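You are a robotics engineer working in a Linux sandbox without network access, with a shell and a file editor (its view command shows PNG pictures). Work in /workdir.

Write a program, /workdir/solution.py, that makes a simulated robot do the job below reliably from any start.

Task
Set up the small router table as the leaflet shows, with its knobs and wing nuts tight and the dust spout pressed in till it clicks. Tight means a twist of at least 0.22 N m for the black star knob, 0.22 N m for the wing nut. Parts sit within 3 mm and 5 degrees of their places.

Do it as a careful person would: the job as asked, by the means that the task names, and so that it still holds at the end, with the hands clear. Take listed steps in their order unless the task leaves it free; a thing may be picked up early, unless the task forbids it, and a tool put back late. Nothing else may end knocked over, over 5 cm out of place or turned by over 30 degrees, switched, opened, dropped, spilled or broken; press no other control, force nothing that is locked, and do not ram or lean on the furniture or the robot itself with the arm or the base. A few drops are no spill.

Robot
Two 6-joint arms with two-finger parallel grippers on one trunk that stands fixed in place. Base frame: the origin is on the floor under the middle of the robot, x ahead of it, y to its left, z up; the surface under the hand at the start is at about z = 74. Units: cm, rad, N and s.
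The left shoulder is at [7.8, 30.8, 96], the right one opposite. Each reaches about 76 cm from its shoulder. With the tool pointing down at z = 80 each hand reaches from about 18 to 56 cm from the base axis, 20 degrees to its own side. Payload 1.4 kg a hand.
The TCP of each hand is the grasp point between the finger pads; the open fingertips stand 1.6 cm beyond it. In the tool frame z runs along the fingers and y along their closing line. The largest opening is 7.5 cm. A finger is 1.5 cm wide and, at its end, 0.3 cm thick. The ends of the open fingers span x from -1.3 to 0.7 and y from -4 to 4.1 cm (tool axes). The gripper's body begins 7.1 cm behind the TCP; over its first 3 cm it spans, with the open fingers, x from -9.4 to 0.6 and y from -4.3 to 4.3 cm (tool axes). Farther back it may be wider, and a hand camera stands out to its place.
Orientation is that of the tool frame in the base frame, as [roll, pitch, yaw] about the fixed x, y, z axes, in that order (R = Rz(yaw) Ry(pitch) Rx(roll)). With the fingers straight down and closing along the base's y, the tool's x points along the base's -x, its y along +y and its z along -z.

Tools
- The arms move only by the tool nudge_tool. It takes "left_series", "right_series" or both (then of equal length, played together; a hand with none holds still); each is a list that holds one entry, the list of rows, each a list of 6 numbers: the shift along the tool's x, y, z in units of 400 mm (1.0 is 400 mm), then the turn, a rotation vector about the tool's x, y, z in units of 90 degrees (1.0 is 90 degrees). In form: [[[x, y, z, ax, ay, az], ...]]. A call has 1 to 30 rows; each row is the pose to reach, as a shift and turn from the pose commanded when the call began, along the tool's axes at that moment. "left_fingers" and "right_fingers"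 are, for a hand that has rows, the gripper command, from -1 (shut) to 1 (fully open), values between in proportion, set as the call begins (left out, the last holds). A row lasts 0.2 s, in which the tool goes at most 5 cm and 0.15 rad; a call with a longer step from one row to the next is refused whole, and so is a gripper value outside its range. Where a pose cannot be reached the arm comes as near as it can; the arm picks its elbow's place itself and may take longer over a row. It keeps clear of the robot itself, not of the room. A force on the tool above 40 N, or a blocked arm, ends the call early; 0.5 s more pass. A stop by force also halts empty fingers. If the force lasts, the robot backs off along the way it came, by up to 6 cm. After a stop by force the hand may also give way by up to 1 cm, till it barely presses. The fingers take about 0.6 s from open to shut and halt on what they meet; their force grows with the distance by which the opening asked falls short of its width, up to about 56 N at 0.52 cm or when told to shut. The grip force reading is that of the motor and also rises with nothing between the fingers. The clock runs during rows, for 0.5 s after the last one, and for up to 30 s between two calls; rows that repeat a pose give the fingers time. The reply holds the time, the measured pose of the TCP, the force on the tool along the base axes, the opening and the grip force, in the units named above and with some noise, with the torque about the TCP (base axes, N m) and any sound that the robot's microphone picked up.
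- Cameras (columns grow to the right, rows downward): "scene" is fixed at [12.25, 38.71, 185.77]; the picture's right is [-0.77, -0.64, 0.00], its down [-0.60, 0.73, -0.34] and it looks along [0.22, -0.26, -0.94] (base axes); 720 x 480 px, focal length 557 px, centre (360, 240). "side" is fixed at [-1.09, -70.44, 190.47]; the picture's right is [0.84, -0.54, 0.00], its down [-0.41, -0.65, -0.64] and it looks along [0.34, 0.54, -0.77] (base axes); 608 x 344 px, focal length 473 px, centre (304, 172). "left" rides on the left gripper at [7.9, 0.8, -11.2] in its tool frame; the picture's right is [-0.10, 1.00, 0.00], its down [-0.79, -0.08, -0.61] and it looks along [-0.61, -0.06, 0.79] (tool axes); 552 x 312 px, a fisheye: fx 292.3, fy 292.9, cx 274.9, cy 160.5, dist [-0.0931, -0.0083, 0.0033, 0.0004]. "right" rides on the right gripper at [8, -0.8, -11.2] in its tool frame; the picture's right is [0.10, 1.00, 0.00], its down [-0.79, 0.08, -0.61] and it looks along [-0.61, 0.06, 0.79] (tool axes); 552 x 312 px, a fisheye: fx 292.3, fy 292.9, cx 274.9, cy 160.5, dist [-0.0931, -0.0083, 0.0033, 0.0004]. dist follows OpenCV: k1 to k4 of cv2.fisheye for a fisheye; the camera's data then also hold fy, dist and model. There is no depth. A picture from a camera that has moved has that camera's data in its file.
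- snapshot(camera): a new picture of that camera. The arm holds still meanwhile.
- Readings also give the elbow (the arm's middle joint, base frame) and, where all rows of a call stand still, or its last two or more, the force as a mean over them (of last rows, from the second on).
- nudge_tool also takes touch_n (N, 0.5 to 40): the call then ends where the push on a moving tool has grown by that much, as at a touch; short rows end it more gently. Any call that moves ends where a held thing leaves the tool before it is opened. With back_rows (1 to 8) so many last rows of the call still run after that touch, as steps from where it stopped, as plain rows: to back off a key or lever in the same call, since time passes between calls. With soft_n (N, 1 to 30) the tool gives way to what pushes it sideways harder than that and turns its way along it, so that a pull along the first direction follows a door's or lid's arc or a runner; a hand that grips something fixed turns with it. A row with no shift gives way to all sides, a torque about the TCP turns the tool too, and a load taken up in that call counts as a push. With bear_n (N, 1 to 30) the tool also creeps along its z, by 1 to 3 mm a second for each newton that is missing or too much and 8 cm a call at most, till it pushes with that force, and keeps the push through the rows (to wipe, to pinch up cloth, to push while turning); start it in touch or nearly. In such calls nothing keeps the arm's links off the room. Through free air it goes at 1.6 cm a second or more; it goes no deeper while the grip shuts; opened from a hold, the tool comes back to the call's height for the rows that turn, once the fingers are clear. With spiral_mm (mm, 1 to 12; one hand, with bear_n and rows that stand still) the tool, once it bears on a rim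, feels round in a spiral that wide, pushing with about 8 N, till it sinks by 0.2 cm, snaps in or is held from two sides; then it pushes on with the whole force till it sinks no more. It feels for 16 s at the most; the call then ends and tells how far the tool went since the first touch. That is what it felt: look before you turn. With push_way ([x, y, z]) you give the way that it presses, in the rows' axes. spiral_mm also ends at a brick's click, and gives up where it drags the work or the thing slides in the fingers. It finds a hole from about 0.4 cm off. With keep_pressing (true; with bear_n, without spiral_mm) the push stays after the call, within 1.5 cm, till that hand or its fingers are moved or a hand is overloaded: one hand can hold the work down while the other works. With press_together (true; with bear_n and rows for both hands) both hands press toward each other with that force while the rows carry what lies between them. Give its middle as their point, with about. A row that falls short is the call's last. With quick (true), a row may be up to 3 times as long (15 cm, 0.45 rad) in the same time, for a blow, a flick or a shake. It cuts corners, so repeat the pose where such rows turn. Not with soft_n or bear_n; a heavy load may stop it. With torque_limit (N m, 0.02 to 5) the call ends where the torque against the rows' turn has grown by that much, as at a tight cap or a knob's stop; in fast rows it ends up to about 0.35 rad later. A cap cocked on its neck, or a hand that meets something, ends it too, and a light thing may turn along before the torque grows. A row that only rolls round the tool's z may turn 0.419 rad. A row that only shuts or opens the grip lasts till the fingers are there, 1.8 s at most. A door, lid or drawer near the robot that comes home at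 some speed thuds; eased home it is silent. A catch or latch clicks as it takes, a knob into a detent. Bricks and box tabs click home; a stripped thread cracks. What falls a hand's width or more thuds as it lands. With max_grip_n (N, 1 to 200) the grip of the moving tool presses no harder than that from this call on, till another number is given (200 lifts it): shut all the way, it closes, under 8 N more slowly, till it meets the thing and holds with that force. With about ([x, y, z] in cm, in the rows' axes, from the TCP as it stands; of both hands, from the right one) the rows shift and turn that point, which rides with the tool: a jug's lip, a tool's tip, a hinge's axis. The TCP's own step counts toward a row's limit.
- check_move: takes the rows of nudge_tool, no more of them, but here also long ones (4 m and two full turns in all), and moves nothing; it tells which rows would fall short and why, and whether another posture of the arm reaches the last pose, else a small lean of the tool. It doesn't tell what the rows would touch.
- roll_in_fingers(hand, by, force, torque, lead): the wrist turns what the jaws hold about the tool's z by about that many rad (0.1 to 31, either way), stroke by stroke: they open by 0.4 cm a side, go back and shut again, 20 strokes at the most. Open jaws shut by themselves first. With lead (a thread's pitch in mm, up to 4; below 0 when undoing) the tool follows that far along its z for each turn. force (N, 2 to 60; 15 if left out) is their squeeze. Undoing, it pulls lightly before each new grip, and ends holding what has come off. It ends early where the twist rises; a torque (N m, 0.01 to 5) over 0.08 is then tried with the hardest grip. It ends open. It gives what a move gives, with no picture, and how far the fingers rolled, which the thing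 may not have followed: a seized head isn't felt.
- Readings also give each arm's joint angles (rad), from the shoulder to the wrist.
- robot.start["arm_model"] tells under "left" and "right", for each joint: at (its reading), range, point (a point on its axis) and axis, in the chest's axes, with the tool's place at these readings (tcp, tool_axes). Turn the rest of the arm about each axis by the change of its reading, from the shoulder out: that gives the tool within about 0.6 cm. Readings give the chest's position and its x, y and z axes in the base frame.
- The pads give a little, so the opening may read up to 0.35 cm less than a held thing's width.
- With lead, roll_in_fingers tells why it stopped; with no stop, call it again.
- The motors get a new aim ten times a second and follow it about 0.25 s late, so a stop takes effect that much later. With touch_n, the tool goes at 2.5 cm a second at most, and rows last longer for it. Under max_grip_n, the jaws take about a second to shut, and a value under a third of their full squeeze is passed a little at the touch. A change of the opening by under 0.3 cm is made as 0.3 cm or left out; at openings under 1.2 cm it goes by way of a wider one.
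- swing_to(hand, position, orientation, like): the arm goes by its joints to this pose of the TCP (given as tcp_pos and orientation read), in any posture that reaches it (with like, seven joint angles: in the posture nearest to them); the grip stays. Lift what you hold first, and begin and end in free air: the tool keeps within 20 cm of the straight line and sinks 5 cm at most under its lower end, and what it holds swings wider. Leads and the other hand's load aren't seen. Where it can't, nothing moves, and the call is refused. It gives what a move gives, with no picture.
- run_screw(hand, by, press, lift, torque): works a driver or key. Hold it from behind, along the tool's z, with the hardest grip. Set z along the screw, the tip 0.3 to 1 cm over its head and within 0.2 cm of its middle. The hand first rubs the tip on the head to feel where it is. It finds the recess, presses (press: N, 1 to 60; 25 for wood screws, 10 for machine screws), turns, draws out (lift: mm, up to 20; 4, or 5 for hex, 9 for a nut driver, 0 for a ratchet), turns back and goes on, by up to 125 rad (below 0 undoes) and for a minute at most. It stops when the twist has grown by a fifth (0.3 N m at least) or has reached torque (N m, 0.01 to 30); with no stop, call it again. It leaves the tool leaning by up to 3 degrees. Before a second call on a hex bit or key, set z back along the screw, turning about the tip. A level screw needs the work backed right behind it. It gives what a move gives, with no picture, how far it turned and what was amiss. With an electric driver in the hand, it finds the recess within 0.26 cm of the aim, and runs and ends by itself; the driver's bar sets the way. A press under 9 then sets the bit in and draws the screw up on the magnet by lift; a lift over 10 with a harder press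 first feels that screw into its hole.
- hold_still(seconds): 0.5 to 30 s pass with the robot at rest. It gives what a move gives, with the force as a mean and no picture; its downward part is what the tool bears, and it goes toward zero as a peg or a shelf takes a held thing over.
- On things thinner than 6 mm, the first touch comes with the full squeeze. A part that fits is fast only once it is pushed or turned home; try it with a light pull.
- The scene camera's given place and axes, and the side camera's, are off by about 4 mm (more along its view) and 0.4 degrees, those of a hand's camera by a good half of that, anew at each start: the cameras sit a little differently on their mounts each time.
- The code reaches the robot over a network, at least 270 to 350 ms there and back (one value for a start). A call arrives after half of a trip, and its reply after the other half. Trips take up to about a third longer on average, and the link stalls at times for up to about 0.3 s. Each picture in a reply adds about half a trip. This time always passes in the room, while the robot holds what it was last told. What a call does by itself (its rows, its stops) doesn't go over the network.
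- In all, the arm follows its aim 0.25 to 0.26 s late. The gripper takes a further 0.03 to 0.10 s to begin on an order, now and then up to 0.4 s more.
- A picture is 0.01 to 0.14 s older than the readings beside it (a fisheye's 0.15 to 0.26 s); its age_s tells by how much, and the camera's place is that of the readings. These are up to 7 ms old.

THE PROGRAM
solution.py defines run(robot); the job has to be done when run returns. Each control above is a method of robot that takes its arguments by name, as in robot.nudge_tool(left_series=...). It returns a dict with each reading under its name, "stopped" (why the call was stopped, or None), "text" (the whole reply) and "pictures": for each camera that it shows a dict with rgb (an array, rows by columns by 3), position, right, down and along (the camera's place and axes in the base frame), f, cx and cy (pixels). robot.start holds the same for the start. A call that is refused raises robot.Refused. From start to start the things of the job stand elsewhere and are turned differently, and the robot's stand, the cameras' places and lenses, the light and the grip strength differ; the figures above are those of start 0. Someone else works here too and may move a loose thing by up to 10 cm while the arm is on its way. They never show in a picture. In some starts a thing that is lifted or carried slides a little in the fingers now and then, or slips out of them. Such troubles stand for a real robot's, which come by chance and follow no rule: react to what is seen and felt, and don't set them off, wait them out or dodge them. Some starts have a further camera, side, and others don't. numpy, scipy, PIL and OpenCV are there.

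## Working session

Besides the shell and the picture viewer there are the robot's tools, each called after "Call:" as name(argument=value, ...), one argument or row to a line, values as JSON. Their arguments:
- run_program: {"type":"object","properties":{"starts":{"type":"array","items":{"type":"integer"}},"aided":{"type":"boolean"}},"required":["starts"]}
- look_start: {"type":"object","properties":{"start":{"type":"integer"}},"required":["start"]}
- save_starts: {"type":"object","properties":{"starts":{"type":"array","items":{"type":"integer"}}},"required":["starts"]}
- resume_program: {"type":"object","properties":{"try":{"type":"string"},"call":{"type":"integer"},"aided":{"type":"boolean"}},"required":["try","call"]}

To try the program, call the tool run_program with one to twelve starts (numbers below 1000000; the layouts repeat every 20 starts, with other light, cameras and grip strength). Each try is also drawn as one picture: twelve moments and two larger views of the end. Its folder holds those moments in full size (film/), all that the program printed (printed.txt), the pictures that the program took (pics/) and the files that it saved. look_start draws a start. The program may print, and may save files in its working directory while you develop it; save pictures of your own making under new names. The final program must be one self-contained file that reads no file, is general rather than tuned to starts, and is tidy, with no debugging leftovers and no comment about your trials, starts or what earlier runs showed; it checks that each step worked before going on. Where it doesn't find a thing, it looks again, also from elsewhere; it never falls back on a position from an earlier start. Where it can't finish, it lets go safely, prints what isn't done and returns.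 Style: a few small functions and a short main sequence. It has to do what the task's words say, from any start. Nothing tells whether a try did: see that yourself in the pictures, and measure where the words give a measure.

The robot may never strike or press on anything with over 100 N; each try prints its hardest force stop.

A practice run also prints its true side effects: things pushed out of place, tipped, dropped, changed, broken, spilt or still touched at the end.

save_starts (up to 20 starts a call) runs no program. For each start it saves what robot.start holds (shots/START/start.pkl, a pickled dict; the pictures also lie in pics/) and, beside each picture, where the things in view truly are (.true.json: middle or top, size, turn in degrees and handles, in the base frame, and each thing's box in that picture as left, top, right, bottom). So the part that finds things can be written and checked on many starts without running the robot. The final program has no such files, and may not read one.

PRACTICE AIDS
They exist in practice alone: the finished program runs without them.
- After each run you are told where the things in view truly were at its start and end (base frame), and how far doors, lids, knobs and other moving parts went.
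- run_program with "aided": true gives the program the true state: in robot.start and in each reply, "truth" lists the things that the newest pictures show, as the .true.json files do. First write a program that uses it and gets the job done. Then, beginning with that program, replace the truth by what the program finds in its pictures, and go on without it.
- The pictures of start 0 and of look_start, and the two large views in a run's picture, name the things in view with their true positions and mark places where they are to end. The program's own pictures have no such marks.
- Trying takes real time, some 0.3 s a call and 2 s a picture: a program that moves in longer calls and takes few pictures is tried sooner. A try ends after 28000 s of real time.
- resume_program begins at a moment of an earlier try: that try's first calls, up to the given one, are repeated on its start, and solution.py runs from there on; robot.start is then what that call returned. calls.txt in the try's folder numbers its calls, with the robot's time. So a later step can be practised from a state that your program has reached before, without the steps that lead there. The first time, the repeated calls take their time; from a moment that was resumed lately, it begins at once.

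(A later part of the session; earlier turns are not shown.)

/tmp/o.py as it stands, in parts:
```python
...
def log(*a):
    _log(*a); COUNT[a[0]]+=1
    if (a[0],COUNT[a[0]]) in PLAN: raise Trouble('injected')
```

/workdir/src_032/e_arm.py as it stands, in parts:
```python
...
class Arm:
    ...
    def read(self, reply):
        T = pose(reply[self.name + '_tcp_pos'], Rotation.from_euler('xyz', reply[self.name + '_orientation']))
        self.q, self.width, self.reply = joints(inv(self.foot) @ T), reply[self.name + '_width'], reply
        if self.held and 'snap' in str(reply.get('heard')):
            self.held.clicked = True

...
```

```bash
cd /workdir && ls runs | tail -15; cat lg.sh; cat src/g_find.py; grep -n "TROUBLE\|sweep\|examine\|noted\|grip\|drag" runs/033_*25*/log.txt 2>/dev/null | head -5; ls runs/033_*25*
```

```text
032_start34
032_start36
032_start39
033_start21
033_start22
033_start23
033_start25
033_start26
033_start28
033_start31
033_start32
033_start33
033_start34
033_start36
033_start39
#!/bin/bash
# lg.sh run from to [width] [exclude]
awk -F'[][ ]' -v a=$2 -v b=$3 '$2>=a && $2<=b' runs/$1/log.txt | grep -v "${5:-EXTRA\|route\|learn}" | cut -c1-${4:-190}


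# ---------------------------------------------------------------- finding things

LYING, ASTRAY = within(.5, .5, .15, .02, .02, .07), within(.6, .6, .4, .1, .1, .12)  # how well a part's pose is known


def tints(view):
    """Each pixel's colour against the bench's, and where the bench shows."""
    logs = np.log(view.rgb + 8) @ np.array([[1, 0, 0], [-1, -1, 1], [0, 1, 0]], 'f4')
    green = view.free & (logs[..., 0] < -.08) & (logs[..., 1] < -.05)
    logs -= np.median(logs[green], 0) if green.any() else 0
    logs[logs[..., 2] < -1.35] = BLACK[:3]
    return logs, green


def plane(low, high, z, cell):
    return np.dstack(np.meshgrid(*(np.arange(a, b, cell) for a, b in zip(low, high)), z))


def bench_outline(view):
    points = plane((10, -70), (90, 110), BENCH, .5)
    green = sample(tints(view)[1].astype('u1'), view.pixel(points), cv2.INTER_NEAREST)
    return cv2.convexHull(points[cv2.morphologyEx(green, cv2.MORPH_OPEN, np.ones((9, 9))) > 0][:, :2].astype('f4'))[:, 0]


def silhouette(eye, body, T, cell):
    """The body as seen from eye, on the plane through its middle, and a rim round it."""
    middle, mask = body.middle(T), np.zeros((52, 52), 'u1')
    for patch in body.patches:
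        rays = at(T, patch) - eye
        points = eye + rays * (middle[2] - eye[2]) / rays[:, 2:] - middle
        cv2.fillConvexPoly(mask, cv2.convexHull(((points[:, :2] / cell + 26) * 8).clip(-9e3, 9e3).astype('i4')), 1, cv2.LINE_8, 3)
    return mask.ravel(), (cv2.dilate(mask, np.ones((7, 7))) - mask).ravel()


def rough_fits(view, body, crops, ray, poses, cell):
    """The best of these poses for the blot at the end of a ray, and the best the other way round: scores, shares and
    poses. The crops hold how like the body's colour and how well seen the plane is, for 25 by 25 shifts."""
    eye, middles = view.T[:3, 3], body.middle(poses)
    poses = shift(*(eye + ray * (middles[:, 2:] - eye[2]) / ray[2] - middles).T) @ poses
    masks = np.array([silhouette(eye, body, T, cell) for T in poses], 'f4').T
    (fill, seen), (spill, around) = (crops @ (masks[:, k] / (masks[:, k].sum(0) + 1)) for k in (0, 1))
    scores = fill / np.maximum(seen, .75) * (1 - spill / np.maximum(around, .75) - .5 * (.75 - around).clip(0))
    poses, scores = shift(*(np.array(np.divmod(scores.argmax(0), 25)[::-1]) - 12) * cell) @ poses, scores.max(0)
    best, reaches = np.argsort(-scores)[:4 if view.k else 2], np.geomspace(max(3, 1.3 * cell * view.f[0] / norm(ray)), 1, 5)
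    for half in {0, len(poses) // 2}:
        fits = [(scores[k], *refine(view, body, poses[k], LYING, reaches=reaches)[1::-1]) for k in (best + half) % len(poses) if scores[k] > .25]
        yield from sorted(fits, key=merit)[-1:]


def merit(fit):
    return fit[0] * (.3 + .7 * fit[1])


def candidates(view, name, area, ground, hints):
    """Things of this kind that the view may show in an area: found by colour and outline, fitted by their edges."""
    body, kind, found = SHAPES[name], KINDS[name], []
    like = view.free / (1 + (((tints(view)[0] - kind.colour[:3]) / kind.colour[3:]) ** 2).sum(-1) ** 3)
    if ground == TOP and name == 'washer':  # white on white shows only by its edges
        like = view.free * (view.distances.min(0) < 2)
    hints = [hint.T[None] for hint in hints if hint.name == name]
    rests, cell = hints + [body.resting(kind.lying(rest, pi / 18), ground) for rest in kind.rests], body.size() / 36
    points = plane(area.min(0) - 39 * cell - 2, area.max(0) + 39 * cell + 2, body.middle(rests[len(hints)][0])[2], cell)
    layers = [sample(layer.astype('f4'), pixels) for pixels in [view.pixel(points)] for layer in (like, view.free)]
    soft = cv2.GaussianBlur(layers[0] * (inside(area, points) > -1.5), (0, 0), 7)
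    for row, column in np.argwhere((soft == cv2.dilate(soft, np.ones((15, 15)))) & (soft > .1)):
        window = [layer[row - 38:row + 38, column - 38:column + 38] for layer in layers]
        window[0] = np.maximum(window[0], binary_fill_holes(window[0] > .5) * window[1])
        crops = np.lib.stride_tricks.sliding_window_view(window, (52, 52), (1, 2)).reshape(2, 25 * 25, -1)
        fits = [(score * (1 if rest < len(hints) + kind.usual else .8), share, T) for rest, poses in enumerate(rests)
                for score, share, T in rough_fits(view, body, crops, points[row, column] - view.T[:3, 3], poses, cell)]
        for n, (score, _, T) in enumerate(sorted(fits, key=merit)[:-5:-1] if view.k else ()):  # it may lean on something
            if not n or score > .45 and max(fits, key=merit)[1] < .75:
                fits.append((score, *locate(view, body, T, LYING, ASTRAY)[1::-1]))
        found += [Thing(name, fit[2], merit(fit)) for fit in sorted(fits, key=merit)[-1:]]
        if fits: found[-1].dev = max(fits, key=merit)[:2]  #dev
    return found


def covers(view, thing, other):
    eye = view.T[:3, 3]
    return thing.body.hides(at(inv(thing.T), eye), at(inv(thing.T), [eye + 2 * (other.middle() - eye)]), 0)[0]


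def find(view, names, area, ground=BENCH, hints=()):
    """The things of these names (one name for each) that the view shows. Hints are things as they lay before."""
    found, names = [], list(names)
    for thing in sorted((c for name in set(names) for c in candidates(view, name, area, ground, hints)), key=lambda c: -c.score):
        rivals = [other for other in found if other.name != 'rack' or thing.score < .4]
        if thing.score > .25 and thing.name in names and not any(covers(view, thing, o) or covers(view, o, thing) for o in rivals):
            names.remove(thing.name)
            found.append(thing)
    return found
6:[6 15]    noted guard [ 48.82 -23.26  75.3 ] 0.89 [0.89 1.  ] [-1.76  7.42  0.01] tilt 21.0/21 yaw 161.8/162.0
7:[6 15]    noted rack [ 57.75 -12.54  74.61] 0.77 [0.91 0.78] None
8:[6 15]    noted washer [ 42.95 -10.62  74.4 ] 0.76 [0.83 0.88] [-2.52  6.83 -0.03] tilt 0.1/0 yaw 10.0/144.0
9:[6 15]    noted riser [39.37 67.15 74.59] 0.74 [0.86 0.81] [-6.33  3.55 -0.06] tilt 0.2/0 yaw 120.8/121.0
10:[6 15]    noted washer [ 36.56 -20.36  74.39] 0.73 [0.83 0.82] [-1.42  7.39 -0.05] tilt 0.0/0 yaw -0.0/-146.0
calls.txt
film
film.png
log.pkl
log.txt
pics
printed.txt
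solution.py
```

```bash
cd /workdir && grep "TROUBLE\|sweep\|examine\|noted\|grip\|drag\|plan\|STATE\|held\|drawn\|pressed" runs/033_start25/log.txt | cut -c1-210 | head -120
```

```text
[6 15]    noted guard [ 48.82 -23.26  75.3 ] 0.89 [0.89 1.  ] [-1.76  7.42  0.01] tilt 21.0/21 yaw 161.8/162.0
[6 15]    noted rack [ 57.75 -12.54  74.61] 0.77 [0.91 0.78] None
[6 15]    noted washer [ 42.95 -10.62  74.4 ] 0.76 [0.83 0.88] [-2.52  6.83 -0.03] tilt 0.1/0 yaw 10.0/144.0
[6 15]    noted riser [39.37 67.15 74.59] 0.74 [0.86 0.81] [-6.33  3.55 -0.06] tilt 0.2/0 yaw 120.8/121.0
[6 15]    noted washer [ 36.56 -20.36  74.39] 0.73 [0.83 0.82] [-1.42  7.39 -0.05] tilt 0.0/0 yaw -0.0/-146.0
[6 15]    noted fence [52.19 44.51 76.37] 0.72 [0.84 0.81] [-5.11  4.08 -0.3 ] tilt 0.2/0 yaw 16.5/16.0
[6 15]    noted featherboard [49.89 61.26 74.6 ] 0.71 [0.87 0.74] [-7.06  3.65 -0.02] tilt 0.2/0 yaw 76.9/76.0
[6 15]    noted spout [65.69 60.24 75.92] 0.63 [0.75 0.78] [-7.13  4.38  0.22] tilt 94.4/94 yaw 100.6/-80.0
[6 15]    noted knob [ 60.89 -26.46  75.17] 0.62 [0.7  0.83] [-1.13  8.36  0.04] tilt 0.2/0 yaw 40.7/-76.0
[6 15]    noted knob [37.46 -7.32 75.17] 0.6 [0.71 0.79] [-1.36  5.81 -0.01] tilt 0.1/0 yaw 52.5/1.0
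[6 15]    noted block [ 63.68 -15.82  75.39] 0.51 [0.6  0.79] [-3.19  8.84 -0.11] tilt 90.1/90 yaw -77.6/-139.0
[6 15]    noted nut [ 71.74 -10.96  74.63] 0.46 [0.6  0.67] [-3.73  5.47 -0.74] tilt 90.0/90 yaw -140.6/-131.0
[6 15]    noted nut [30.2   8.65 74.61] 0.43 [0.47 0.88] [-1.89  5.44 -0.86] tilt 90.0/90 yaw 79.7/87.0
[7 15]    noted nut [29.91  8.72 74.53] 0.42 [0.45 0.9 ] [-4.79  6.17 -1.81] tilt 114.0/90 yaw 89.7/87.0
[34 105] examine nut [29.91  8.72 74.53]
[39 127]    noted nut [29.95  8.74 74.65] 0.66 [0.76 0.8 ] [-4.33  6.38 -0.48] tilt 90.2/90 yaw 86.9/87.0
[39 127] STATE 0
[39 127] plan fence [52.19 44.51] 17 cost 1.6 left first 0.0 to goal 0.1 lean 16.0 15.0
[39 127] examine riser [39.37 67.15 74.59]
[42 137]    noted riser [39.6  67.51 74.66] 0.67 [0.7  0.94] [-4.04  7.05  0.6 ] tilt 1.0/0 yaw 121.3/121.0
[42 137] plan riser [39.6  67.51] 28 cost 3.3 left first 0.0 to goal 1.8 lean 10.0 10.0
[49 154] grip riser 3.52 F [-1.7, -2.5, 4.5] M [0.08, -0.04, 0.0] w 3.52 lag [  7.  38.   3.  -9. -17.  10.]
[51 156] held riser share 0.97 moved [ 0.02  0.92  0.16  0.02  0.45 -0.22] truth [-3.85  3.97  0.33] tilt 0.4/0 yaw 121.1/121.0 w 3.52
[51 156] STATE held
[55 170] held riser share 0.95 moved [-0.03 -0.12  0.28 -0.05  0.16 -0.02] truth [-3.56  5.94  0.4 ] tilt 0.3/0 yaw -91.1/-91.0 w 3.52
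[57 172] held riser share 0.94 moved [ 0.04 -0.1  -0.11  0.02  0.09  0.01] truth [-3.26  6.14  0.47] tilt 0.4/0 yaw -91.0/-91.0 w 3.52
[73 194] STATE 1
[73 194] plan fence [52.19 44.51] 23 cost 1.6 left first 0.0 to goal 0.1 lean 16.0 15.0
[73 194] examine featherboard [49.89 61.26 74.6 ]
[75 201]    noted featherboard [49.96 61.5  74.6 ] 0.52 [0.62 0.76] [-6.45  5.98  0.05] tilt 1.2/0 yaw 76.9/76.0
[75 201] plan featherboard [49.96 61.5 ] 96 cost 3.0 left first 0.5 to goal 1.0 lean 21.0 21.0
[81 214] grip featherboard 5.5 F [-5.6, -4.7, 0.6] M [-0.03, 0.02, 0.04] w 5.5 lag [  8.  30. -17. -22.   2.  12.]
[83 216] held featherboard share 0.88 moved [-0.54  0.78  0.18  0.07  0.1  -0.24] truth [-3.73  4.6   0.64] tilt 0.2/0 yaw 76.9/77.0 w 5.5
[83 216] STATE held
[87 229] held featherboard share 0.88 moved [ 0.03 -0.1  -0.23 -0.07  0.04  0.05] truth [-2.93  5.03  0.11] tilt 0.2/0 yaw -90.9/-91.0 w 5.5
[89 231] held featherboard share 0.87 moved [-0.02 -0.03  0.01 -0.04 -0.01  0.02] truth [-3.73  6.06  0.54] tilt 0.1/0 yaw -91.1/-91.0 w 5.5
[105 252] STATE 2
[105 252] plan fence [52.19 44.51] 65 cost 1.6 left first 0.0 to goal 0.1 lean 16.0 15.0
[105 252] examine nut [29.95  8.74 74.65]
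[107 260]    noted nut [29.98  8.59 74.65] 0.71 [0.76 0.89] [-4.06  4.87 -0.46] tilt 89.9/90 yaw 88.6/87.0
[107 260] plan nut [29.98  8.59] 449 cost 8.5 left first 1.5 to [37.92 49.  ] 1.5 lean 10.0 10.0
[109 268] TROUBLE the nut is not where it was
[116 286]    noted guard [ 48.82 -23.26  75.3 ] 0.9 [0.9 1. ] [-1.82  7.43  0.02] tilt 20.9/21 yaw 161.9/162.0
[116 286]    noted washer [ 42.95 -10.62  74.4 ] 0.78 [0.84 0.89] [-2.5   6.79 -0.03] tilt 0.1/0 yaw 10.0/144.0
[116 286]    noted washer [ 36.56 -20.37  74.4 ] 0.73 [0.84 0.82] [-1.35  7.33 -0.05] tilt 0.1/0 yaw -0.0/-146.0
[116 286]    noted rack [ 57.75 -12.55  74.61] 0.73 [0.9  0.73] None
[116 286]    noted fence [52.19 44.5  76.37] 0.7 [0.81 0.81] [-5.1   4.05 -0.3 ] tilt 0.2/0 yaw 16.5/16.0
[116 286]    noted spout [65.68 60.24 75.92] 0.64 [0.74 0.8 ] [-7.19  4.4   0.23] tilt 94.4/94 yaw 100.5/-80.0
[116 286]    noted knob [ 60.89 -26.46  75.17] 0.63 [0.72 0.82] [-1.12  8.35  0.04] tilt 0.2/0 yaw 40.8/-76.0
[116 286]    noted knob [37.47 -7.31 75.17] 0.61 [0.71 0.79] [-1.35  5.86 -0.  ] tilt 0.1/0 yaw 7.6/1.0
[116 286]    noted nut [33.65  1.95 74.62] 0.57 [0.64 0.84] [-2.35  3.43 -0.81] tilt 90.0/90 yaw 70.2/63.0
[116 286]    noted block [ 63.67 -15.81  75.39] 0.5 [0.59 0.78] [-3.33  8.89 -0.11] tilt 90.1/90 yaw -80.4/-139.0
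[116 286]    noted nut [ 71.75 -10.97  74.62] 0.45 [0.58 0.69] [-3.59  5.4  -0.84] tilt 90.0/90 yaw -140.8/-131.0
[117 286] plan fence [52.19 44.5 ] 65 cost 1.6 left first 0.0 to goal 0.1 lean 16.0 15.0
[117 286] examine nut [33.65  1.95 74.62]
[120 306]    noted nut [33.48  2.21 74.63] 0.65 [0.84 0.68] [-4.03  5.98 -0.66] tilt 90.1/90 yaw 61.5/63.0
[120 306] plan nut [33.48  2.21] 449 cost 12.4 left first 3.8 to [37.92 56.  ] 2.0 lean 30.0 30.0
[126 323] grip nut 0.77 F [-1.7, 0.8, 4.5] M [-0.05, -0.03, 0.06] w 0.77 lag [ 10.  31.   9. -22.  18.  12.]
[128 327] TROUBLE the fingers missed the nut
[135 346]    noted guard [ 48.82 -23.26  75.3 ] 0.9 [0.9 1. ] [-1.79  7.43  0.02] tilt 21.0/21 yaw 161.8/162.0
[135 346]    noted washer [ 42.95 -10.62  74.4 ] 0.77 [0.84 0.89] [-2.52  6.81 -0.03] tilt 0.1/0 yaw 10.0/144.0
[135 346]    noted washer [ 36.56 -20.36  74.4 ] 0.73 [0.84 0.82] [-1.35  7.37 -0.05] tilt 0.0/0 yaw -0.0/-146.0
[135 346]    noted rack [ 57.75 -12.55  74.61] 0.72 [0.9  0.72] None
[135 346]    noted fence [52.19 44.51 76.37] 0.71 [0.81 0.81] [-5.09  4.06 -0.3 ] tilt 0.2/0 yaw 16.5/16.0
[135 346]    noted knob [ 60.88 -26.46  75.17] 0.64 [0.72 0.85] [-1.18  8.42  0.03] tilt 0.2/0 yaw 40.7/-76.0
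[135 346]    noted spout [65.68 60.24 75.92] 0.64 [0.74 0.81] [-7.2   4.38  0.22] tilt 94.4/94 yaw 100.5/-80.0
[135 346]    noted knob [37.45 -7.31 75.17] 0.61 [0.72 0.78] [-1.46  5.88 -0.01] tilt 0.1/0 yaw 7.6/1.0
[135 346]    noted nut [34.53  2.89 74.51] 0.6 [0.64 0.9 ] [-3.59  6.77 -1.93] tilt 114.1/90 yaw 28.7/9.0
[135 346]    noted block [ 63.68 -15.81  75.39] 0.51 [0.6  0.78] [-3.22  8.88 -0.1 ] tilt 90.1/90 yaw -71.9/-139.0
[135 346]    noted nut [ 71.73 -10.95  74.62] 0.46 [0.58 0.69] [-3.84  5.62 -0.8 ] tilt 90.0/90 yaw -140.6/-131.0
[136 346] plan fence [52.19 44.51] 65 cost 1.6 left first 0.0 to goal 0.1 lean 16.0 15.0
[136 346] examine nut [34.53  2.89 74.51]
[139 366]    noted nut [34.46  2.82 74.59] 0.63 [0.7  0.86] [-4.35  6.07 -1.1 ] tilt 90.1/90 yaw 10.3/9.0
[139 366] plan nut NONE [34.46  2.82 74.59] take [inf inf] goal 0.026962406231970167 449
[139 366] plan nut NONE [34.46  2.82 74.59] take [inf inf] goal 0.026962406231970167 450
[139 366] plan nut NONE [34.46  2.82 74.59] take [inf inf] goal 0.026962406231970167 450
[139 366] plan nut NONE [34.46  2.82 74.59] take [inf inf] goal 0.026962406231970167 450
[139 366] plan nut [34.46  2.82] 450 cost 5.2 right first 1.5 to [37.3   5.08] 0.6 lean 44.0 35.0
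[139 366] plan fence [52.19 44.51] 65 cost 1.6 left first 0.0 to goal 0.1 lean 16.0 15.0
[139 366] drag nut left [-1.17 -5.88  0.  ] hold 0.2 cost 11.2 1.0 [] lean 34.0
[139 366] drag nut right [-0. -6.  0.] hold None cost 3.6 2.7 [] lean 48.0
[147 412] pressed [-2.43  0.2  -0.93 -6.57  6.82  3.25] F [-1.7, -1.8, 5.1] M [-0.03, 0.1, 0.04] w 0.99 lag [  3.  30. -14.  -7.  18. -11.]
[148 416] drawn [-5.18  2.94 -0.26] F [-0.1, 3.0, -0.9] M [-0.03, 0.01, -0.06] w 0.99 lag [-17. -12.  16.  21.   8.  -3.]
[149 418] examine nut [34.54 -3.22 74.59]
[149 418] TROUBLE there is no free way for the right arm
[157 438]    noted guard [ 48.82 -23.26  75.3 ] 0.9 [0.9 1. ] [-1.82  7.43  0.01] tilt 21.0/21 yaw 161.9/162.0
[157 438]    noted washer [ 42.95 -10.62  74.4 ] 0.77 [0.84 0.88] [-2.5   6.8  -0.03] tilt 0.1/0 yaw 10.0/144.0
[157 438]    noted rack [ 57.75 -12.55  74.61] 0.73 [0.9  0.74] None
[157 438]    noted washer [ 36.56 -20.36  74.4 ] 0.73 [0.83 0.82] [-1.38  7.42 -0.05] tilt 0.1/0 yaw -0.0/-146.0
[157 438]    noted fence [52.19 44.51 76.37] 0.7 [0.81 0.8 ] [-5.1   4.05 -0.3 ] tilt 0.1/0 yaw 16.5/16.0
[157 438]    noted knob [ 60.89 -26.46  75.17] 0.64 [0.71 0.86] [-1.14  8.4   0.03] tilt 0.2/0 yaw 40.7/-76.0
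[157 438]    noted spout [65.62 60.29 75.92] 0.62 [0.73 0.79] [-7.76  4.88  0.2 ] tilt 94.7/94 yaw 105.4/-80.0
[157 438]    noted knob [37.47 -7.32 75.17] 0.62 [0.72 0.8 ] [-1.28  5.76 -0.  ] tilt 0.1/0 yaw 52.4/1.0
[157 438]    noted block [ 63.68 -15.81  75.39] 0.51 [0.6  0.79] [-3.21  8.9  -0.1 ] tilt 90.1/90 yaw -70.7/-139.0
[157 438]    noted nut [ 71.76 -10.98  74.62] 0.43 [0.55 0.68] [-3.49  5.36 -0.83] tilt 90.0/90 yaw -140.8/-131.0
[158 438]    noted nut [ 71.8  -10.73  74.62] 0.52 [0.55 0.93] [-3.13  7.77 -0.85] tilt 90.0/90 yaw -129.1/-131.0
[158 438]    noted nut [84.17 43.42 75.08] 0.33 [0.52 0.47] [120.67 549.2    3.95] tilt 0.0/90 yaw 99.1/-131.0
[158 438] plan fence [52.19 44.51] 65 cost 1.6 left first 0.0 to goal 0.1 lean 16.0 15.0
[158 438] examine nut [ 71.8  -10.73  74.62]
[161 469]    noted nut [ 72.   -10.7   74.62] 0.51 [0.79 0.5 ] [-1.09  8.14 -0.82] tilt 90.1/90 yaw -132.3/-131.0
[161 469] plan nut NONE [ 72.   -10.7   74.62] take [inf inf] goal 0.026969489089676734 449
[161 469] plan nut NONE [ 72.   -10.7   74.62] take [inf inf] goal 0.026969489089676734 449
[161 469] plan nut NONE [ 72.   -10.7   74.62] take [inf inf] goal 0.026969489089676734 449
[161 469] plan nut NONE [ 72.   -10.7   74.62] take [inf inf] goal 0.026969489089676734 449
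[161 469] plan nut NONE [ 72.   -10.7   74.62] take [inf inf] goal 0.0031643558994898305 450
[161 469] drag nut right [-1.56 -7.85  0.  ] hold None cost 7.4 5.0 [] lean 52.0
[165 491] pressed [-1.01  0.25  1.1  -5.29 10.67  0.97] F [-6.8, -2.2, 4.5] M [0.06, 0.09, 0.01] w 0.99 lag [  6.  32.  24. -32.  22. -16.]
[166 498] drawn [0.06 5.64 2.38] F [6.0, 1.9, -0.1] M [0.04, 0.06, 0.0] w 0.99 lag [-20. -34.  27.   3.   9. -21.]
[167 500] examine nut [ 70.6  -18.73  74.68]
[170 510]    noted nut [ 72.45 -18.91  74.52] 0.71 [0.86 0.76] [ 0.37  9.86 -0.89] tilt 114.1/114 yaw -79.6/-77.0
[170 510] dragged [-1.56 -7.85  0.  ] [ 0.29 -8.03 -0.16]
[170 510] plan nut [ 72.45 -18.91] 449 cost 11.5 right first 5.8 to [ 40.   -23.91] 0.0 lean 42.0 18.0
[176 528] grip nut 3.48 F [-2.7, 0.4, 1.7] M [0.03, -0.06, -0.07] w 3.48 lag [ -6.  61. -54.  51. -13. -14.]
[178 531] held nut share 0.4 moved [-0.22 -0.32 -0.1   0.06 -0.34 -0.1 ] truth [2.63 6.44 1.88] tilt 114.3/113 yaw -77.6/-76.0 w 3.48
[181 540] held nut share 0.42 moved [-0.19 -0.29 -0.05 -0.08  0.46  0.15] truth [-2.63 10.41 -1.82] tilt 89.4/89 yaw -0.1/2.0 w 3.48
[185 548] examine nut [ 39.95 -25.06  74.62]
[187 554]    noted washer [ 36.18 -20.47  74.43] 0.81 [0.9  0.86] [-5.19  6.31  0.32] tilt 0.2/0 yaw 9.8/-146.0
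[187 554]    noted nut [ 39.67 -25.52  74.61] 0.73 [0.81 0.85] [-5.3   5.6  -0.87] tilt 90.1/90 yaw 6.1/2.0
[187 554] plan nut [ 39.67 -25.52] 449 cost 4.2 right first 0.6 to [ 35.08 -12.7 ] 0.4 lean 33.0 45.0
[193 571] grip nut 3.5 F [0.6, -0.8, 3.3] M [-0.02, 0.06, 0.04] w 3.5 lag [  6.  29.  12. -29. -18.   9.]
```

```bash
cd /workdir && grep -h -A1 "grip nut" runs/03[0-3]_*/log.txt | grep -v "^--" | grep -o "grip nut [0-9.]*" | sort | uniq -c | sort -k4 -n | head -40; grep -A4 "grip nut [01]\." runs/03[0-3]_*/log.txt | grep "grip nut\|held nut" | cut -c1-200; grep -n "nut" src/b_body.py; cat e7.py
```

```text
      4 grip nut 0.0
      1 grip nut 0.77
      4 grip nut 0.94
      1 grip nut 0.95
      1 grip nut 0.97
      1 grip nut 0.99
      1 grip nut 1.03
      1 grip nut 1.08
      1 grip nut 1.11
      1 grip nut 1.15
      1 grip nut 1.22
      1 grip nut 1.32
      1 grip nut 3.39
     10 grip nut 3.46
      9 grip nut 3.47
     22 grip nut 3.48
     18 grip nut 3.49
     37 grip nut 3.5
      3 grip nut 3.51
runs/031_start25/log.txt:[862 2332] grip nut 0.0 F [1.1, -0.3, 2.0] M [0.0, 0.06, -0.02] w 0.0 lag [ -4.  14.  18. -21. -16. -12.]
runs/031_start25/log.txt:[879 2371] grip nut 0.0 F [0.0, 0.4, 1.0] M [-0.02, 0.05, -0.04] w 0.0 lag [ -7.  19.  11. -17. -15. -14.]
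runs/031_start25/log.txt:[894 2407] grip nut 0.0 F [-0.3, -1.0, 1.2] M [0.04, 0.02, -0.02] w 0.0 lag [  8.  24.  17. -21.   3. -13.]
runs/031_start28/log.txt:[764 2097] grip nut 1.32 F [-3.8, -0.4, 3.7] M [-0.03, 0.07, -0.05] w 1.32 lag [ -9.  31. -17. -28. -14. -11.]
runs/031_start28/log.txt-[766 2098] held nut share 0.4 moved [-0.31 -0.61 -0.06 -0.04 -0.19 -0.02] truth [ -5.99 -12.48  -0.29] tilt 89.8/87 yaw 177.4/153.0 w 1.3
runs/031_start29/log.txt:[599 1562] grip nut 1.22 F [-5.1, -1.3, 1.3] M [-0.02, -0.02, -0.06] w 1.22 lag [  4.  33. -17.  14. -17. -12.]
runs/031_start29/log.txt-[601 1564] held nut share 0.4 moved [-0.76 -0.62 -0.34 -0.06  0.27 -0.03] truth [-1.87  1.27  3.48] tilt 90.0/91 yaw 28.9/29.0 w 1.2
runs/031_start32/log.txt:[669 1785] grip nut 1.11 F [-2.5, 0.1, 2.0] M [-0.03, -0.01, -0.07] w 1.11 lag [ -6.  24.  -6.  13. -21. -15.]
runs/031_start32/log.txt:[689 1839] grip nut 0.94 F [-4.4, -2.2, 1.2] M [-0.01, -0.08, -0.03] w 0.94 lag [ -5.  29.  -4.  16. -24. -13.]
runs/031_start32/log.txt:[709 1893] grip nut 0.94 F [-5.2, -2.6, 0.9] M [0.01, -0.04, -0.08] w 0.94 lag [ -6.  39. -28.  27. -16. -13.]
runs/031_start32/log.txt:[729 1946] grip nut 0.97 F [-3.4, -0.6, 3.9] M [-0.04, -0.02, -0.04] w 0.97 lag [ -6.  36. -28.  28. -18.  -9.]
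runs/031_start32/log.txt:[758 2037] grip nut 1.03 F [-5.3, -1.8, 1.6] M [-0.05, 0.01, -0.05] w 1.03 lag [ -7.  26.  -5. -31. -21. -12.]
runs/031_start36/log.txt:[695 1869] grip nut 1.15 F [-6.2, -1.1, 2.0] M [0.01, -0.06, -0.06] w 1.15 lag [ -8.  30. -15.  12. -21. -16.]
runs/031_start36/log.txt-[697 1871] held nut share 0.33 moved [ 0.32  0.05  0.07  0.03 -0.31 -0.04] truth [-1.82 -1.68 -1.82] tilt 90.2/94 yaw 159.5/171.0 w 1.15
runs/031_start39/log.txt:[821 2158] grip nut 0.94 F [-4.7, -1.9, 0.5] M [0.03, -0.03, 0.01] w 0.94 lag [ -4.  37. -14.  21.  16.  13.]
runs/031_start39/log.txt:[840 2211] grip nut 0.99 F [-5.6, -2.8, 2.9] M [0.03, 0.04, -0.08] w 0.99 lag [ -7.  27.   1.   5. -15. -13.]
runs/031_start39/log.txt:[859 2264] grip nut 0.94 F [-7.4, -1.9, 2.2] M [0.0, -0.04, -0.07] w 0.94 lag [ -5.  25.   2.  13. -20. -11.]
runs/033_start25/log.txt:[126 323] grip nut 0.77 F [-1.7, 0.8, 4.5] M [-0.05, -0.03, 0.06] w 0.77 lag [ 10.  31.   9. -22.  18.  12.]
runs/033_start33/log.txt:[135 384] grip nut 0.95 F [-7.7, 4.6, 0.3] M [-0.04, -0.06, 0.03] w 0.95 lag [  6.  39. -28.  28.  -3.   7.]
runs/033_start33/log.txt-[137 386] held nut share 0.49 moved [ 2.71 -0.29  1.31 -0.01 12.71  0.  ] truth [ 3.81  2.91 -1.28] tilt 89.9/91 yaw 151.5/152.0 w 0.95
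runs/033_start33/log.txt:[153 428] grip nut 0.0 F [0.0, 1.9, 5.3] M [0.05, 0.07, -0.05] w 0.0 lag [-12.  32.  17. -25. -21. -13.]
runs/033_start36/log.txt:[319 894] grip nut 1.08 F [-6.1, -1.8, 1.4] M [-0.02, -0.04, -0.04] w 1.08 lag [ -6.  29. -12.   8. -17.   1.]
runs/033_start36/log.txt-[321 895] held nut share 0.2 moved [ 0.49 -0.09  0.21 -0.    0.09 -0.02] truth [-1.67 -2.91 -1.57] tilt 90.1/91 yaw 161.7/161.0 w 1.08
101:def nut_shape():
135:    table=table_shape(), fence=fence_shape(), knob=knob_shape(), nut=nut_shape(), guard=guard_shape(), block=block_shape(),
ORDER={1:'riser featherboard nut',5:'riser featherboard nut nut',16:'riser featherboard nut nut',14:'fence spout',8:'fence washer washer',11:'fence spout',6:'fence spout',2:'fence washer washer',19:'fence washer washer',3:'fence washer knob',13:'riser featherboard nut nut',12:'riser featherboard nut nut'}
INJECT={1:[('screw',20)],16:[('screw',4)],19:[('press',1)],3:[('press',2),('screw',10)]}
DEV.limit=1400; DEV.real=1700; DEV.troubles=7
_log=log; COUNT=Counter(); PLAN=[]
def log(*a):
    _log(*a); COUNT[a[0]]+=1
    if (a[0],COUNT[a[0]]) in PLAN: raise Trouble('injected')
CENTRES={0:(46.2,12.2),1:(40.1,22.8),2:(35.3,16.8),3:(48.6,16.2),4:(51.5,16.6),5:(46.9,14.6),6:(50.3,14.7),7:(49.9,24.1),8:(46.4,17.2),9:(45.7,23.7),10:(49.6,27.5),11:(44.8,32.2),12:(42.3,28.5),13:(55,26.7),14:(48.9,28.2),15:(44.7,17.5),16:(45.5,22.3),17:(54.5,14.5),18:(39,23.4),19:(49.7,26)}
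def work(robot):
    c=DEV.truth['table'][0]['centre'][:2]; st=min(CENTRES,key=lambda k:norm(np.subtract(CENTRES[k],c)))
    old=list(STEPS); new=[]; PLAN[:]=INJECT.get(st,[])
    for n in ORDER[st].split():
        k=[s[0] for s in old].index(n); new.append(old.pop(k))
    STEPS[:]=new+old; shop=Shop(robot)
    try:
        persist(shop,get_ready)
        for _ in new:
            freeze(shop, len(STEPS) - len(shop.steps)); persist(shop, fit); shop.steps.pop(0)
    except Trouble as trouble: log('GAVE UP',trouble)
    for arm in shop.arms: park(shop,arm)
    robot.snapshot(camera='scene')
```

```bash
cd /workdir && for s in 34 31 26; do echo == $s; grep "drag\|pressed\|drawn\|STOP\|TROUBLE\|noted spout" runs/033_start$s/log.txt | cut -c1-230 | head -24; done
```

```text
== 34
[5 12]    noted spout [72.12 57.38 75.91] 0.65 [0.71 0.89] [ -1.82 -12.19   0.13] tilt 94.5/94 yaw 169.4/-11.0
[78 207]    noted spout [72.75 58.02 75.98] 0.58 [0.78 0.63] [ 4.51 -5.8   0.75] tilt 93.8/94 yaw 168.9/-11.0
[78 207] drag spout left [-4.9   0.98  0.  ] hold 0.2 cost 6.1 1.9 [] lean 55.0
[83 239] pressed [-1.96  5.28 -1.65  5.74  6.33 14.49] F [-6.6, -1.4, 6.3] M [-0.1, 0.01, -0.01] w 0.0 lag [-12.  71.  10.  72. -12.  -2.]
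[84 244] drawn [-26.65  12.37 -33.89] F [6.4, 3.4, 0.0] M [0.02, 0.01, 0.06] w 0.0 lag [  2. -20.  41.  45.  19.  -6.]
[85 247] STOP {'stopped': 'stopped in row 11 (left hand): the arm was blocked (hand on something outside); the commanded pose is now the measured one', 'stopped in row 11 (left hand)': 'the arm was blocked (hand on something outsi
[86 248] TROUBLE the left arm was stopped
[93 264]    noted spout [69.32 58.77 76.6 ] 0.59 [0.75 0.68] [ -1.78 -11.3    0.04] tilt 0.0/0 yaw 10.0/162.0
[97 286]    noted spout [69.81 58.98 76.7 ] 0.54 [0.64 0.77] [ 3.15 -9.21  1.04] tilt 0.0/0 yaw 9.9/162.0
[114 335]    noted spout [37.35  3.27 76.51] 0.54 [0.87 0.46] [-7.51 -7.3  -0.89] tilt 0.5/0 yaw 0.0/166.0
== 31
[6 16]    noted spout [72.45 64.31 75.92] 0.57 [0.72 0.69] [ 0.47 -6.87  0.25] tilt 94.4/94 yaw 129.5/-51.0
[86 219]    noted spout [72.87 65.1  75.96] 0.66 [0.83 0.7 ] [4.66 1.   0.57] tilt 94.6/94 yaw 129.4/-51.0
[86 219] drag spout left [-3.92  0.78  0.  ] hold 0.2 cost 14.7 2.7 [] lean 72.0
[91 250] pressed [-0.98  3.77  0.13  0.64  9.77  7.96] F [-4.4, -3.4, 7.8] M [0.04, 0.0, 0.06] w 0.0 lag [  3.  77.  17. 114.  15. -24.]
[92 254] drawn [-24.21  17.99 -34.38] F [5.8, 5.0, 0.7] M [-0.07, 0.28, -0.01] w 0.0 lag [ -1. -17.  37.  38.  23.  -6.]
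[93 258] STOP {'stopped': 'stopped in row 12 (left hand): the arm was blocked (hand on something outside); the commanded pose is now the measured one', 'stopped in row 12 (left hand)': 'the arm was blocked (hand on something outsi
[94 259] TROUBLE the left arm was stopped
[101 276]    noted spout [70.52 66.82 76.6 ] 0.49 [0.66 0.64] [ 1.19 -7.76 -0.05] tilt 0.2/0 yaw 9.9/154.0
[105 296]    noted spout [70.87 67.16 76.69] 0.48 [0.59 0.73] [ 4.74 -4.37  0.87] tilt 0.4/0 yaw 0.8/154.0
[105 296] drag spout left [-8.  0.  0.] hold None cost 4.2 6.9 [] lean 72.0
[110 332] pressed [  3.25   2.73  11.81  14.6  -24.16  -1.34] F [0.5, 0.4, 3.4] M [0.03, 0.01, 0.03] w 0.97 lag [ -1.  42.  18.  60.  15. -22.]
[112 343] drawn [ 5.69  2.58 15.24] F [5.3, 2.1, 0.0] M [-0.06, 0.04, 0.02] w 0.97 lag [ 14. -20.  31.  42.  10.  -1.]
[116 357]    noted spout [62.9  67.66 76.65] 0.49 [0.59 0.77] [ 1.99 -3.39  0.48] tilt 0.2/0 yaw 0.2/152.0
[116 357] dragged [-8.  0.  0.] [-7.93  0.54 -0.05]
[133 404]    noted spout [38.29  3.4  76.61] 0.62 [0.9  0.55] [ 2.94 -7.    0.13] tilt 0.5/0 yaw -0.1/157.0
== 26
[6 15]    noted spout [73.18 43.23 75.91] 0.61 [0.72 0.79] [6.76 3.31 0.14] tilt 94.4/94 yaw -122.4/57.0
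[70 190]    noted spout [73.46 43.57 75.93] 0.57 [0.77 0.64] [9.56 6.73 0.27] tilt 94.3/94 yaw -124.7/57.0
[70 190] drag spout left [-4.16 -2.78  0.  ] hold 0.2 cost 8.2 1.6 [] lean 58.0
[74 213] pressed [-0.41  1.14 -1.29 -6.48  1.17  2.51] F [-4.5, -1.1, 6.2] M [-0.02, 0.0, 0.03] w 0.0 lag [ -2.  66.   5.  49. -16.   8.]
[75 219] drawn [-21.72 -22.43 -29.7 ] F [3.1, 1.3, -1.7] M [-0.04, -0.05, -0.04] w 0.0 lag [  2. -13.  16.  18. -12.   8.]
[78 228]    noted spout [72.12 40.82 76.62] 0.48 [0.65 0.63] [10.23  4.16  0.19] tilt 0.2/0 yaw 0.3/-157.0
[78 228] dragged [-4.16 -2.78  0.  ] [-1.38 -2.7   0.65]
[97 279]    noted spout [43.29 36.99 76.58] 0.51 [0.86 0.43] [ 5.86  4.88 -0.17] tilt 0.2/0 yaw -0.3/127.0
```

```bash
cd /workdir && grep "TROUBLE\|sweep\|examine nut\|noted nut\|on top\|STATE\|HALT\|GAVE" runs/033_start25/log.txt | cut -c1-150 | awk -F'[][ ]' '$2>200' | head -90
```

```text
[202 592] examine nut [ 34.92 -12.63  75.19]
[205 600]    noted nut [ 34.96 -13.36  75.08] 0.5 [0.78 0.49] [-5.41  4.43 -0.01] tilt 0.1/0 yaw 17.3/-157.0
[216 638] STATE held
[304 874] STATE 3
[304 874] examine nut [84.17 43.42 75.08]
[310 892]    noted nut [ 45.31 -33.75  75.08] 0.33 [0.44 0.65] [  93.11 -344.52    3.94] tilt 0.2/90 yaw -0.2/68.0
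[310 892] examine nut [ 45.31 -33.75  75.08]
[317 936]    on top nut [35.49 14.71 83.39] 0.25 [0.42 0.44] [-35.07  33.05 -22.95] tilt 1.5/0 yaw 9.9/101.0
[317 936] sweep [ 37.  -25.5  75. ] ['nut']
[322 957]    noted nut [ 28.43 -23.76  74.51] 0.3 [0.49 0.45] [ -75.83 -244.7    -1.98] tilt 114.0/90 yaw -41.0/68.0
[322 957] examine nut [ 28.43 -23.76  74.51]
[327 974]    noted nut [ 46.5  -33.72  75.08] 0.37 [0.49 0.64] [ 104.97 -344.25    3.95] tilt 0.2/90 yaw 0.1/68.0
[327 974] examine nut [ 46.5  -33.72  75.08]
[330 999] TROUBLE no nut is to be found
[337 1015]    noted nut [65.04 38.92 75.09] 0.26 [0.29 0.83] [ 260.37  275.17 -105.92] tilt 0.0/0 yaw 10.1/101.0
[338 1015] examine nut [65.04 38.92 75.09]
[345 1044]    noted nut [ 46.57 -33.71  75.08] 0.34 [0.47 0.61] [ 105.73 -344.13    3.96] tilt 0.2/90 yaw -0.0/68.0
[345 1044] examine nut [ 46.57 -33.71  75.08]
[352 1083] sweep [ 37.  -25.5  75. ] ['nut']
[357 1103]    noted nut [ 30.02 -30.39  74.53] 0.25 [0.41 0.45] [ -59.65 -310.88   -1.74] tilt 114.0/90 yaw 98.9/68.0
[357 1103] examine nut [ 30.02 -30.39  74.53]
[363 1123]    noted nut [ 46.64 -33.72  75.08] 0.34 [0.47 0.6 ] [ 106.39 -344.17    3.97] tilt 0.2/90 yaw 0.2/68.0
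[363 1123] examine nut [ 46.64 -33.72  75.08]
[366 1146] TROUBLE no nut is to be found
[372 1161]    noted nut [83.97 43.26 75.1 ] 0.34 [0.55 0.46] [ 449.68  318.6  -105.85] tilt 0.1/0 yaw 90.2/101.0
[372 1161] examine nut [83.97 43.26 75.1 ]
[379 1197]    noted nut [84.16 43.25 75.07] 0.33 [0.52 0.47] [ 451.6   318.53 -106.15] tilt 0.1/0 yaw 99.5/101.0
[379 1197] examine nut [84.16 43.25 75.07]
[385 1233]    on top nut [46.55 15.92 83.29] 0.28 [0.54 0.31] [ 75.46  45.16 -23.95] tilt 0.1/0 yaw 10.8/101.0
[387 1238] sweep [ 37.  -25.5  75. ] ['nut']
[391 1255]    noted nut [ 28.42 -18.71  74.51] 0.25 [0.49 0.31] [ -75.88 -194.19   -1.97] tilt 114.0/90 yaw -49.9/68.0
[391 1255] examine nut [ 28.42 -18.71  74.51]
[397 1273]    noted nut [84.14 43.22 75.07] 0.35 [0.53 0.52] [ 451.41  318.2  -106.17] tilt 0.1/0 yaw 99.3/101.0
[397 1273] examine nut [84.14 43.22 75.07]
[400 1296] TROUBLE no nut is to be found
[405 1307]    noted nut [ 46.49 -33.73  75.08] 0.36 [0.48 0.64] [ 104.89 -344.26    3.95] tilt 0.2/90 yaw 0.2/68.0
[405 1307] examine nut [ 46.49 -33.73  75.08]
[412 1344]    noted nut [84.16 43.33 75.08] 0.32 [0.51 0.47] [ 451.65  319.32 -106.1 ] tilt 0.1/0 yaw 99.3/101.0
[412 1344] examine nut [84.16 43.33 75.08]
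[417 1376]    on top nut [46.64 16.06 83.29] 0.28 [0.55 0.29] [ 76.36  46.58 -23.9 ] tilt 0.0/0 yaw 10.4/101.0
[419 1380] sweep [ 37.  -25.5  75. ] ['nut']
[423 1396]    noted nut [ 28.38 -19.02  74.52] 0.26 [0.5 0.3] [ -76.33 -197.32   -1.9 ] tilt 113.7/90 yaw -46.9/68.0
[423 1396] examine nut [ 28.38 -19.02  74.52]
[424 1407] HALT time
```

```bash
cd /workdir && cat > t60.py <<'EOF'
import glob,re,sys,numpy as np,collections
true=collections.defaultdict(list); false=collections.defaultdict(list)
for f in sorted(sum((glob.glob(f'runs/{r}_*/log.txt') for r in sys.argv[1:]),[])):
    L=open(f).read().split('\n'); ex=None
    for l in L:
        m=re.match(r'\[(\d+) (\d+)\] examine (\w+) \[(.*?)\]',l)
        if m: ex=(m[3],np.array(m[4].split(),float),int(m[2])); call=None; continue
        m=re.match(r'\[(\d+) (\d+)\]\s+noted (\w+) \[(.*?)\] ([\d.]+) \[(.*?)\] \[(.*?)\]',l)
        if m and ex and m[3]==ex[0]:
            if call is None: call=int(m[2])
            if int(m[2])!=call: ex=None; continue
            p=np.array(m[4].split(),float); o=np.array(m[7].split(),float)
            if np.linalg.norm(p-ex[1])<11:
                (true if np.linalg.norm(o)<25 else false)[m[3]].append((float(m[5]),f.split('/')[1],call))
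        elif 'TROUBLE' in l or 'plan' in l: ex=None
for k in true:
    v=sorted(true[k]); print(k,len(v),[x for x in v if x[0]<.45],'FALSE',sorted(false[k])[::-1][:6])
EOF
python3 t60.py 028 030 031 032 033
```

```text
fence 40 [(0.31, '028_start0', 227), (0.33, '028_start0', 150)] FALSE [(0.27, '028_start17', 1081), (0.27, '028_start17', 731), (0.27, '028_start17', 713), (0.27, '028_start17', 667), (0.27, '028_start17', 589), (0.27, '028_start17', 546)]
washer 126 [(0.37, '033_start28', 232), (0.43, '028_start10', 235)] FALSE [(0.75, '028_start8', 391), (0.73, '028_start8', 299), (0.5, '028_start2', 300)]
knob 71 [(0.32, '031_start21', 786)] FALSE []
spout 104 [(0.26, '030_start11', 366), (0.43, '028_start10', 1031)] FALSE []
riser 36 [] FALSE []
featherboard 81 [(0.3, '030_start8', 215), (0.36, '030_start8', 181)] FALSE [(0.28, '031_start28', 1314)]
nut 226 [(0.32, '031_start32', 1617), (0.36, '030_start12', 313), (0.37, '030_start12', 150), (0.37, '030_start12', 487), (0.38, '030_start12', 432), (0.39, '030_start12', 544), (0.4, '033_start36', 479), (0.41, '030_start5', 279), (0.43, '031_start25', 1797), (0.44, '031_start32', 1678)] FALSE [(0.33, '033_start25', 1197), (0.28, '031_start36', 1740)]
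guard 36 [(0.26, '028_start2', 2453), (0.27, '030_start19', 591), (0.32, '030_start19', 290), (0.37, '030_start19', 659)] FALSE []
block 29 [] FALSE []
```

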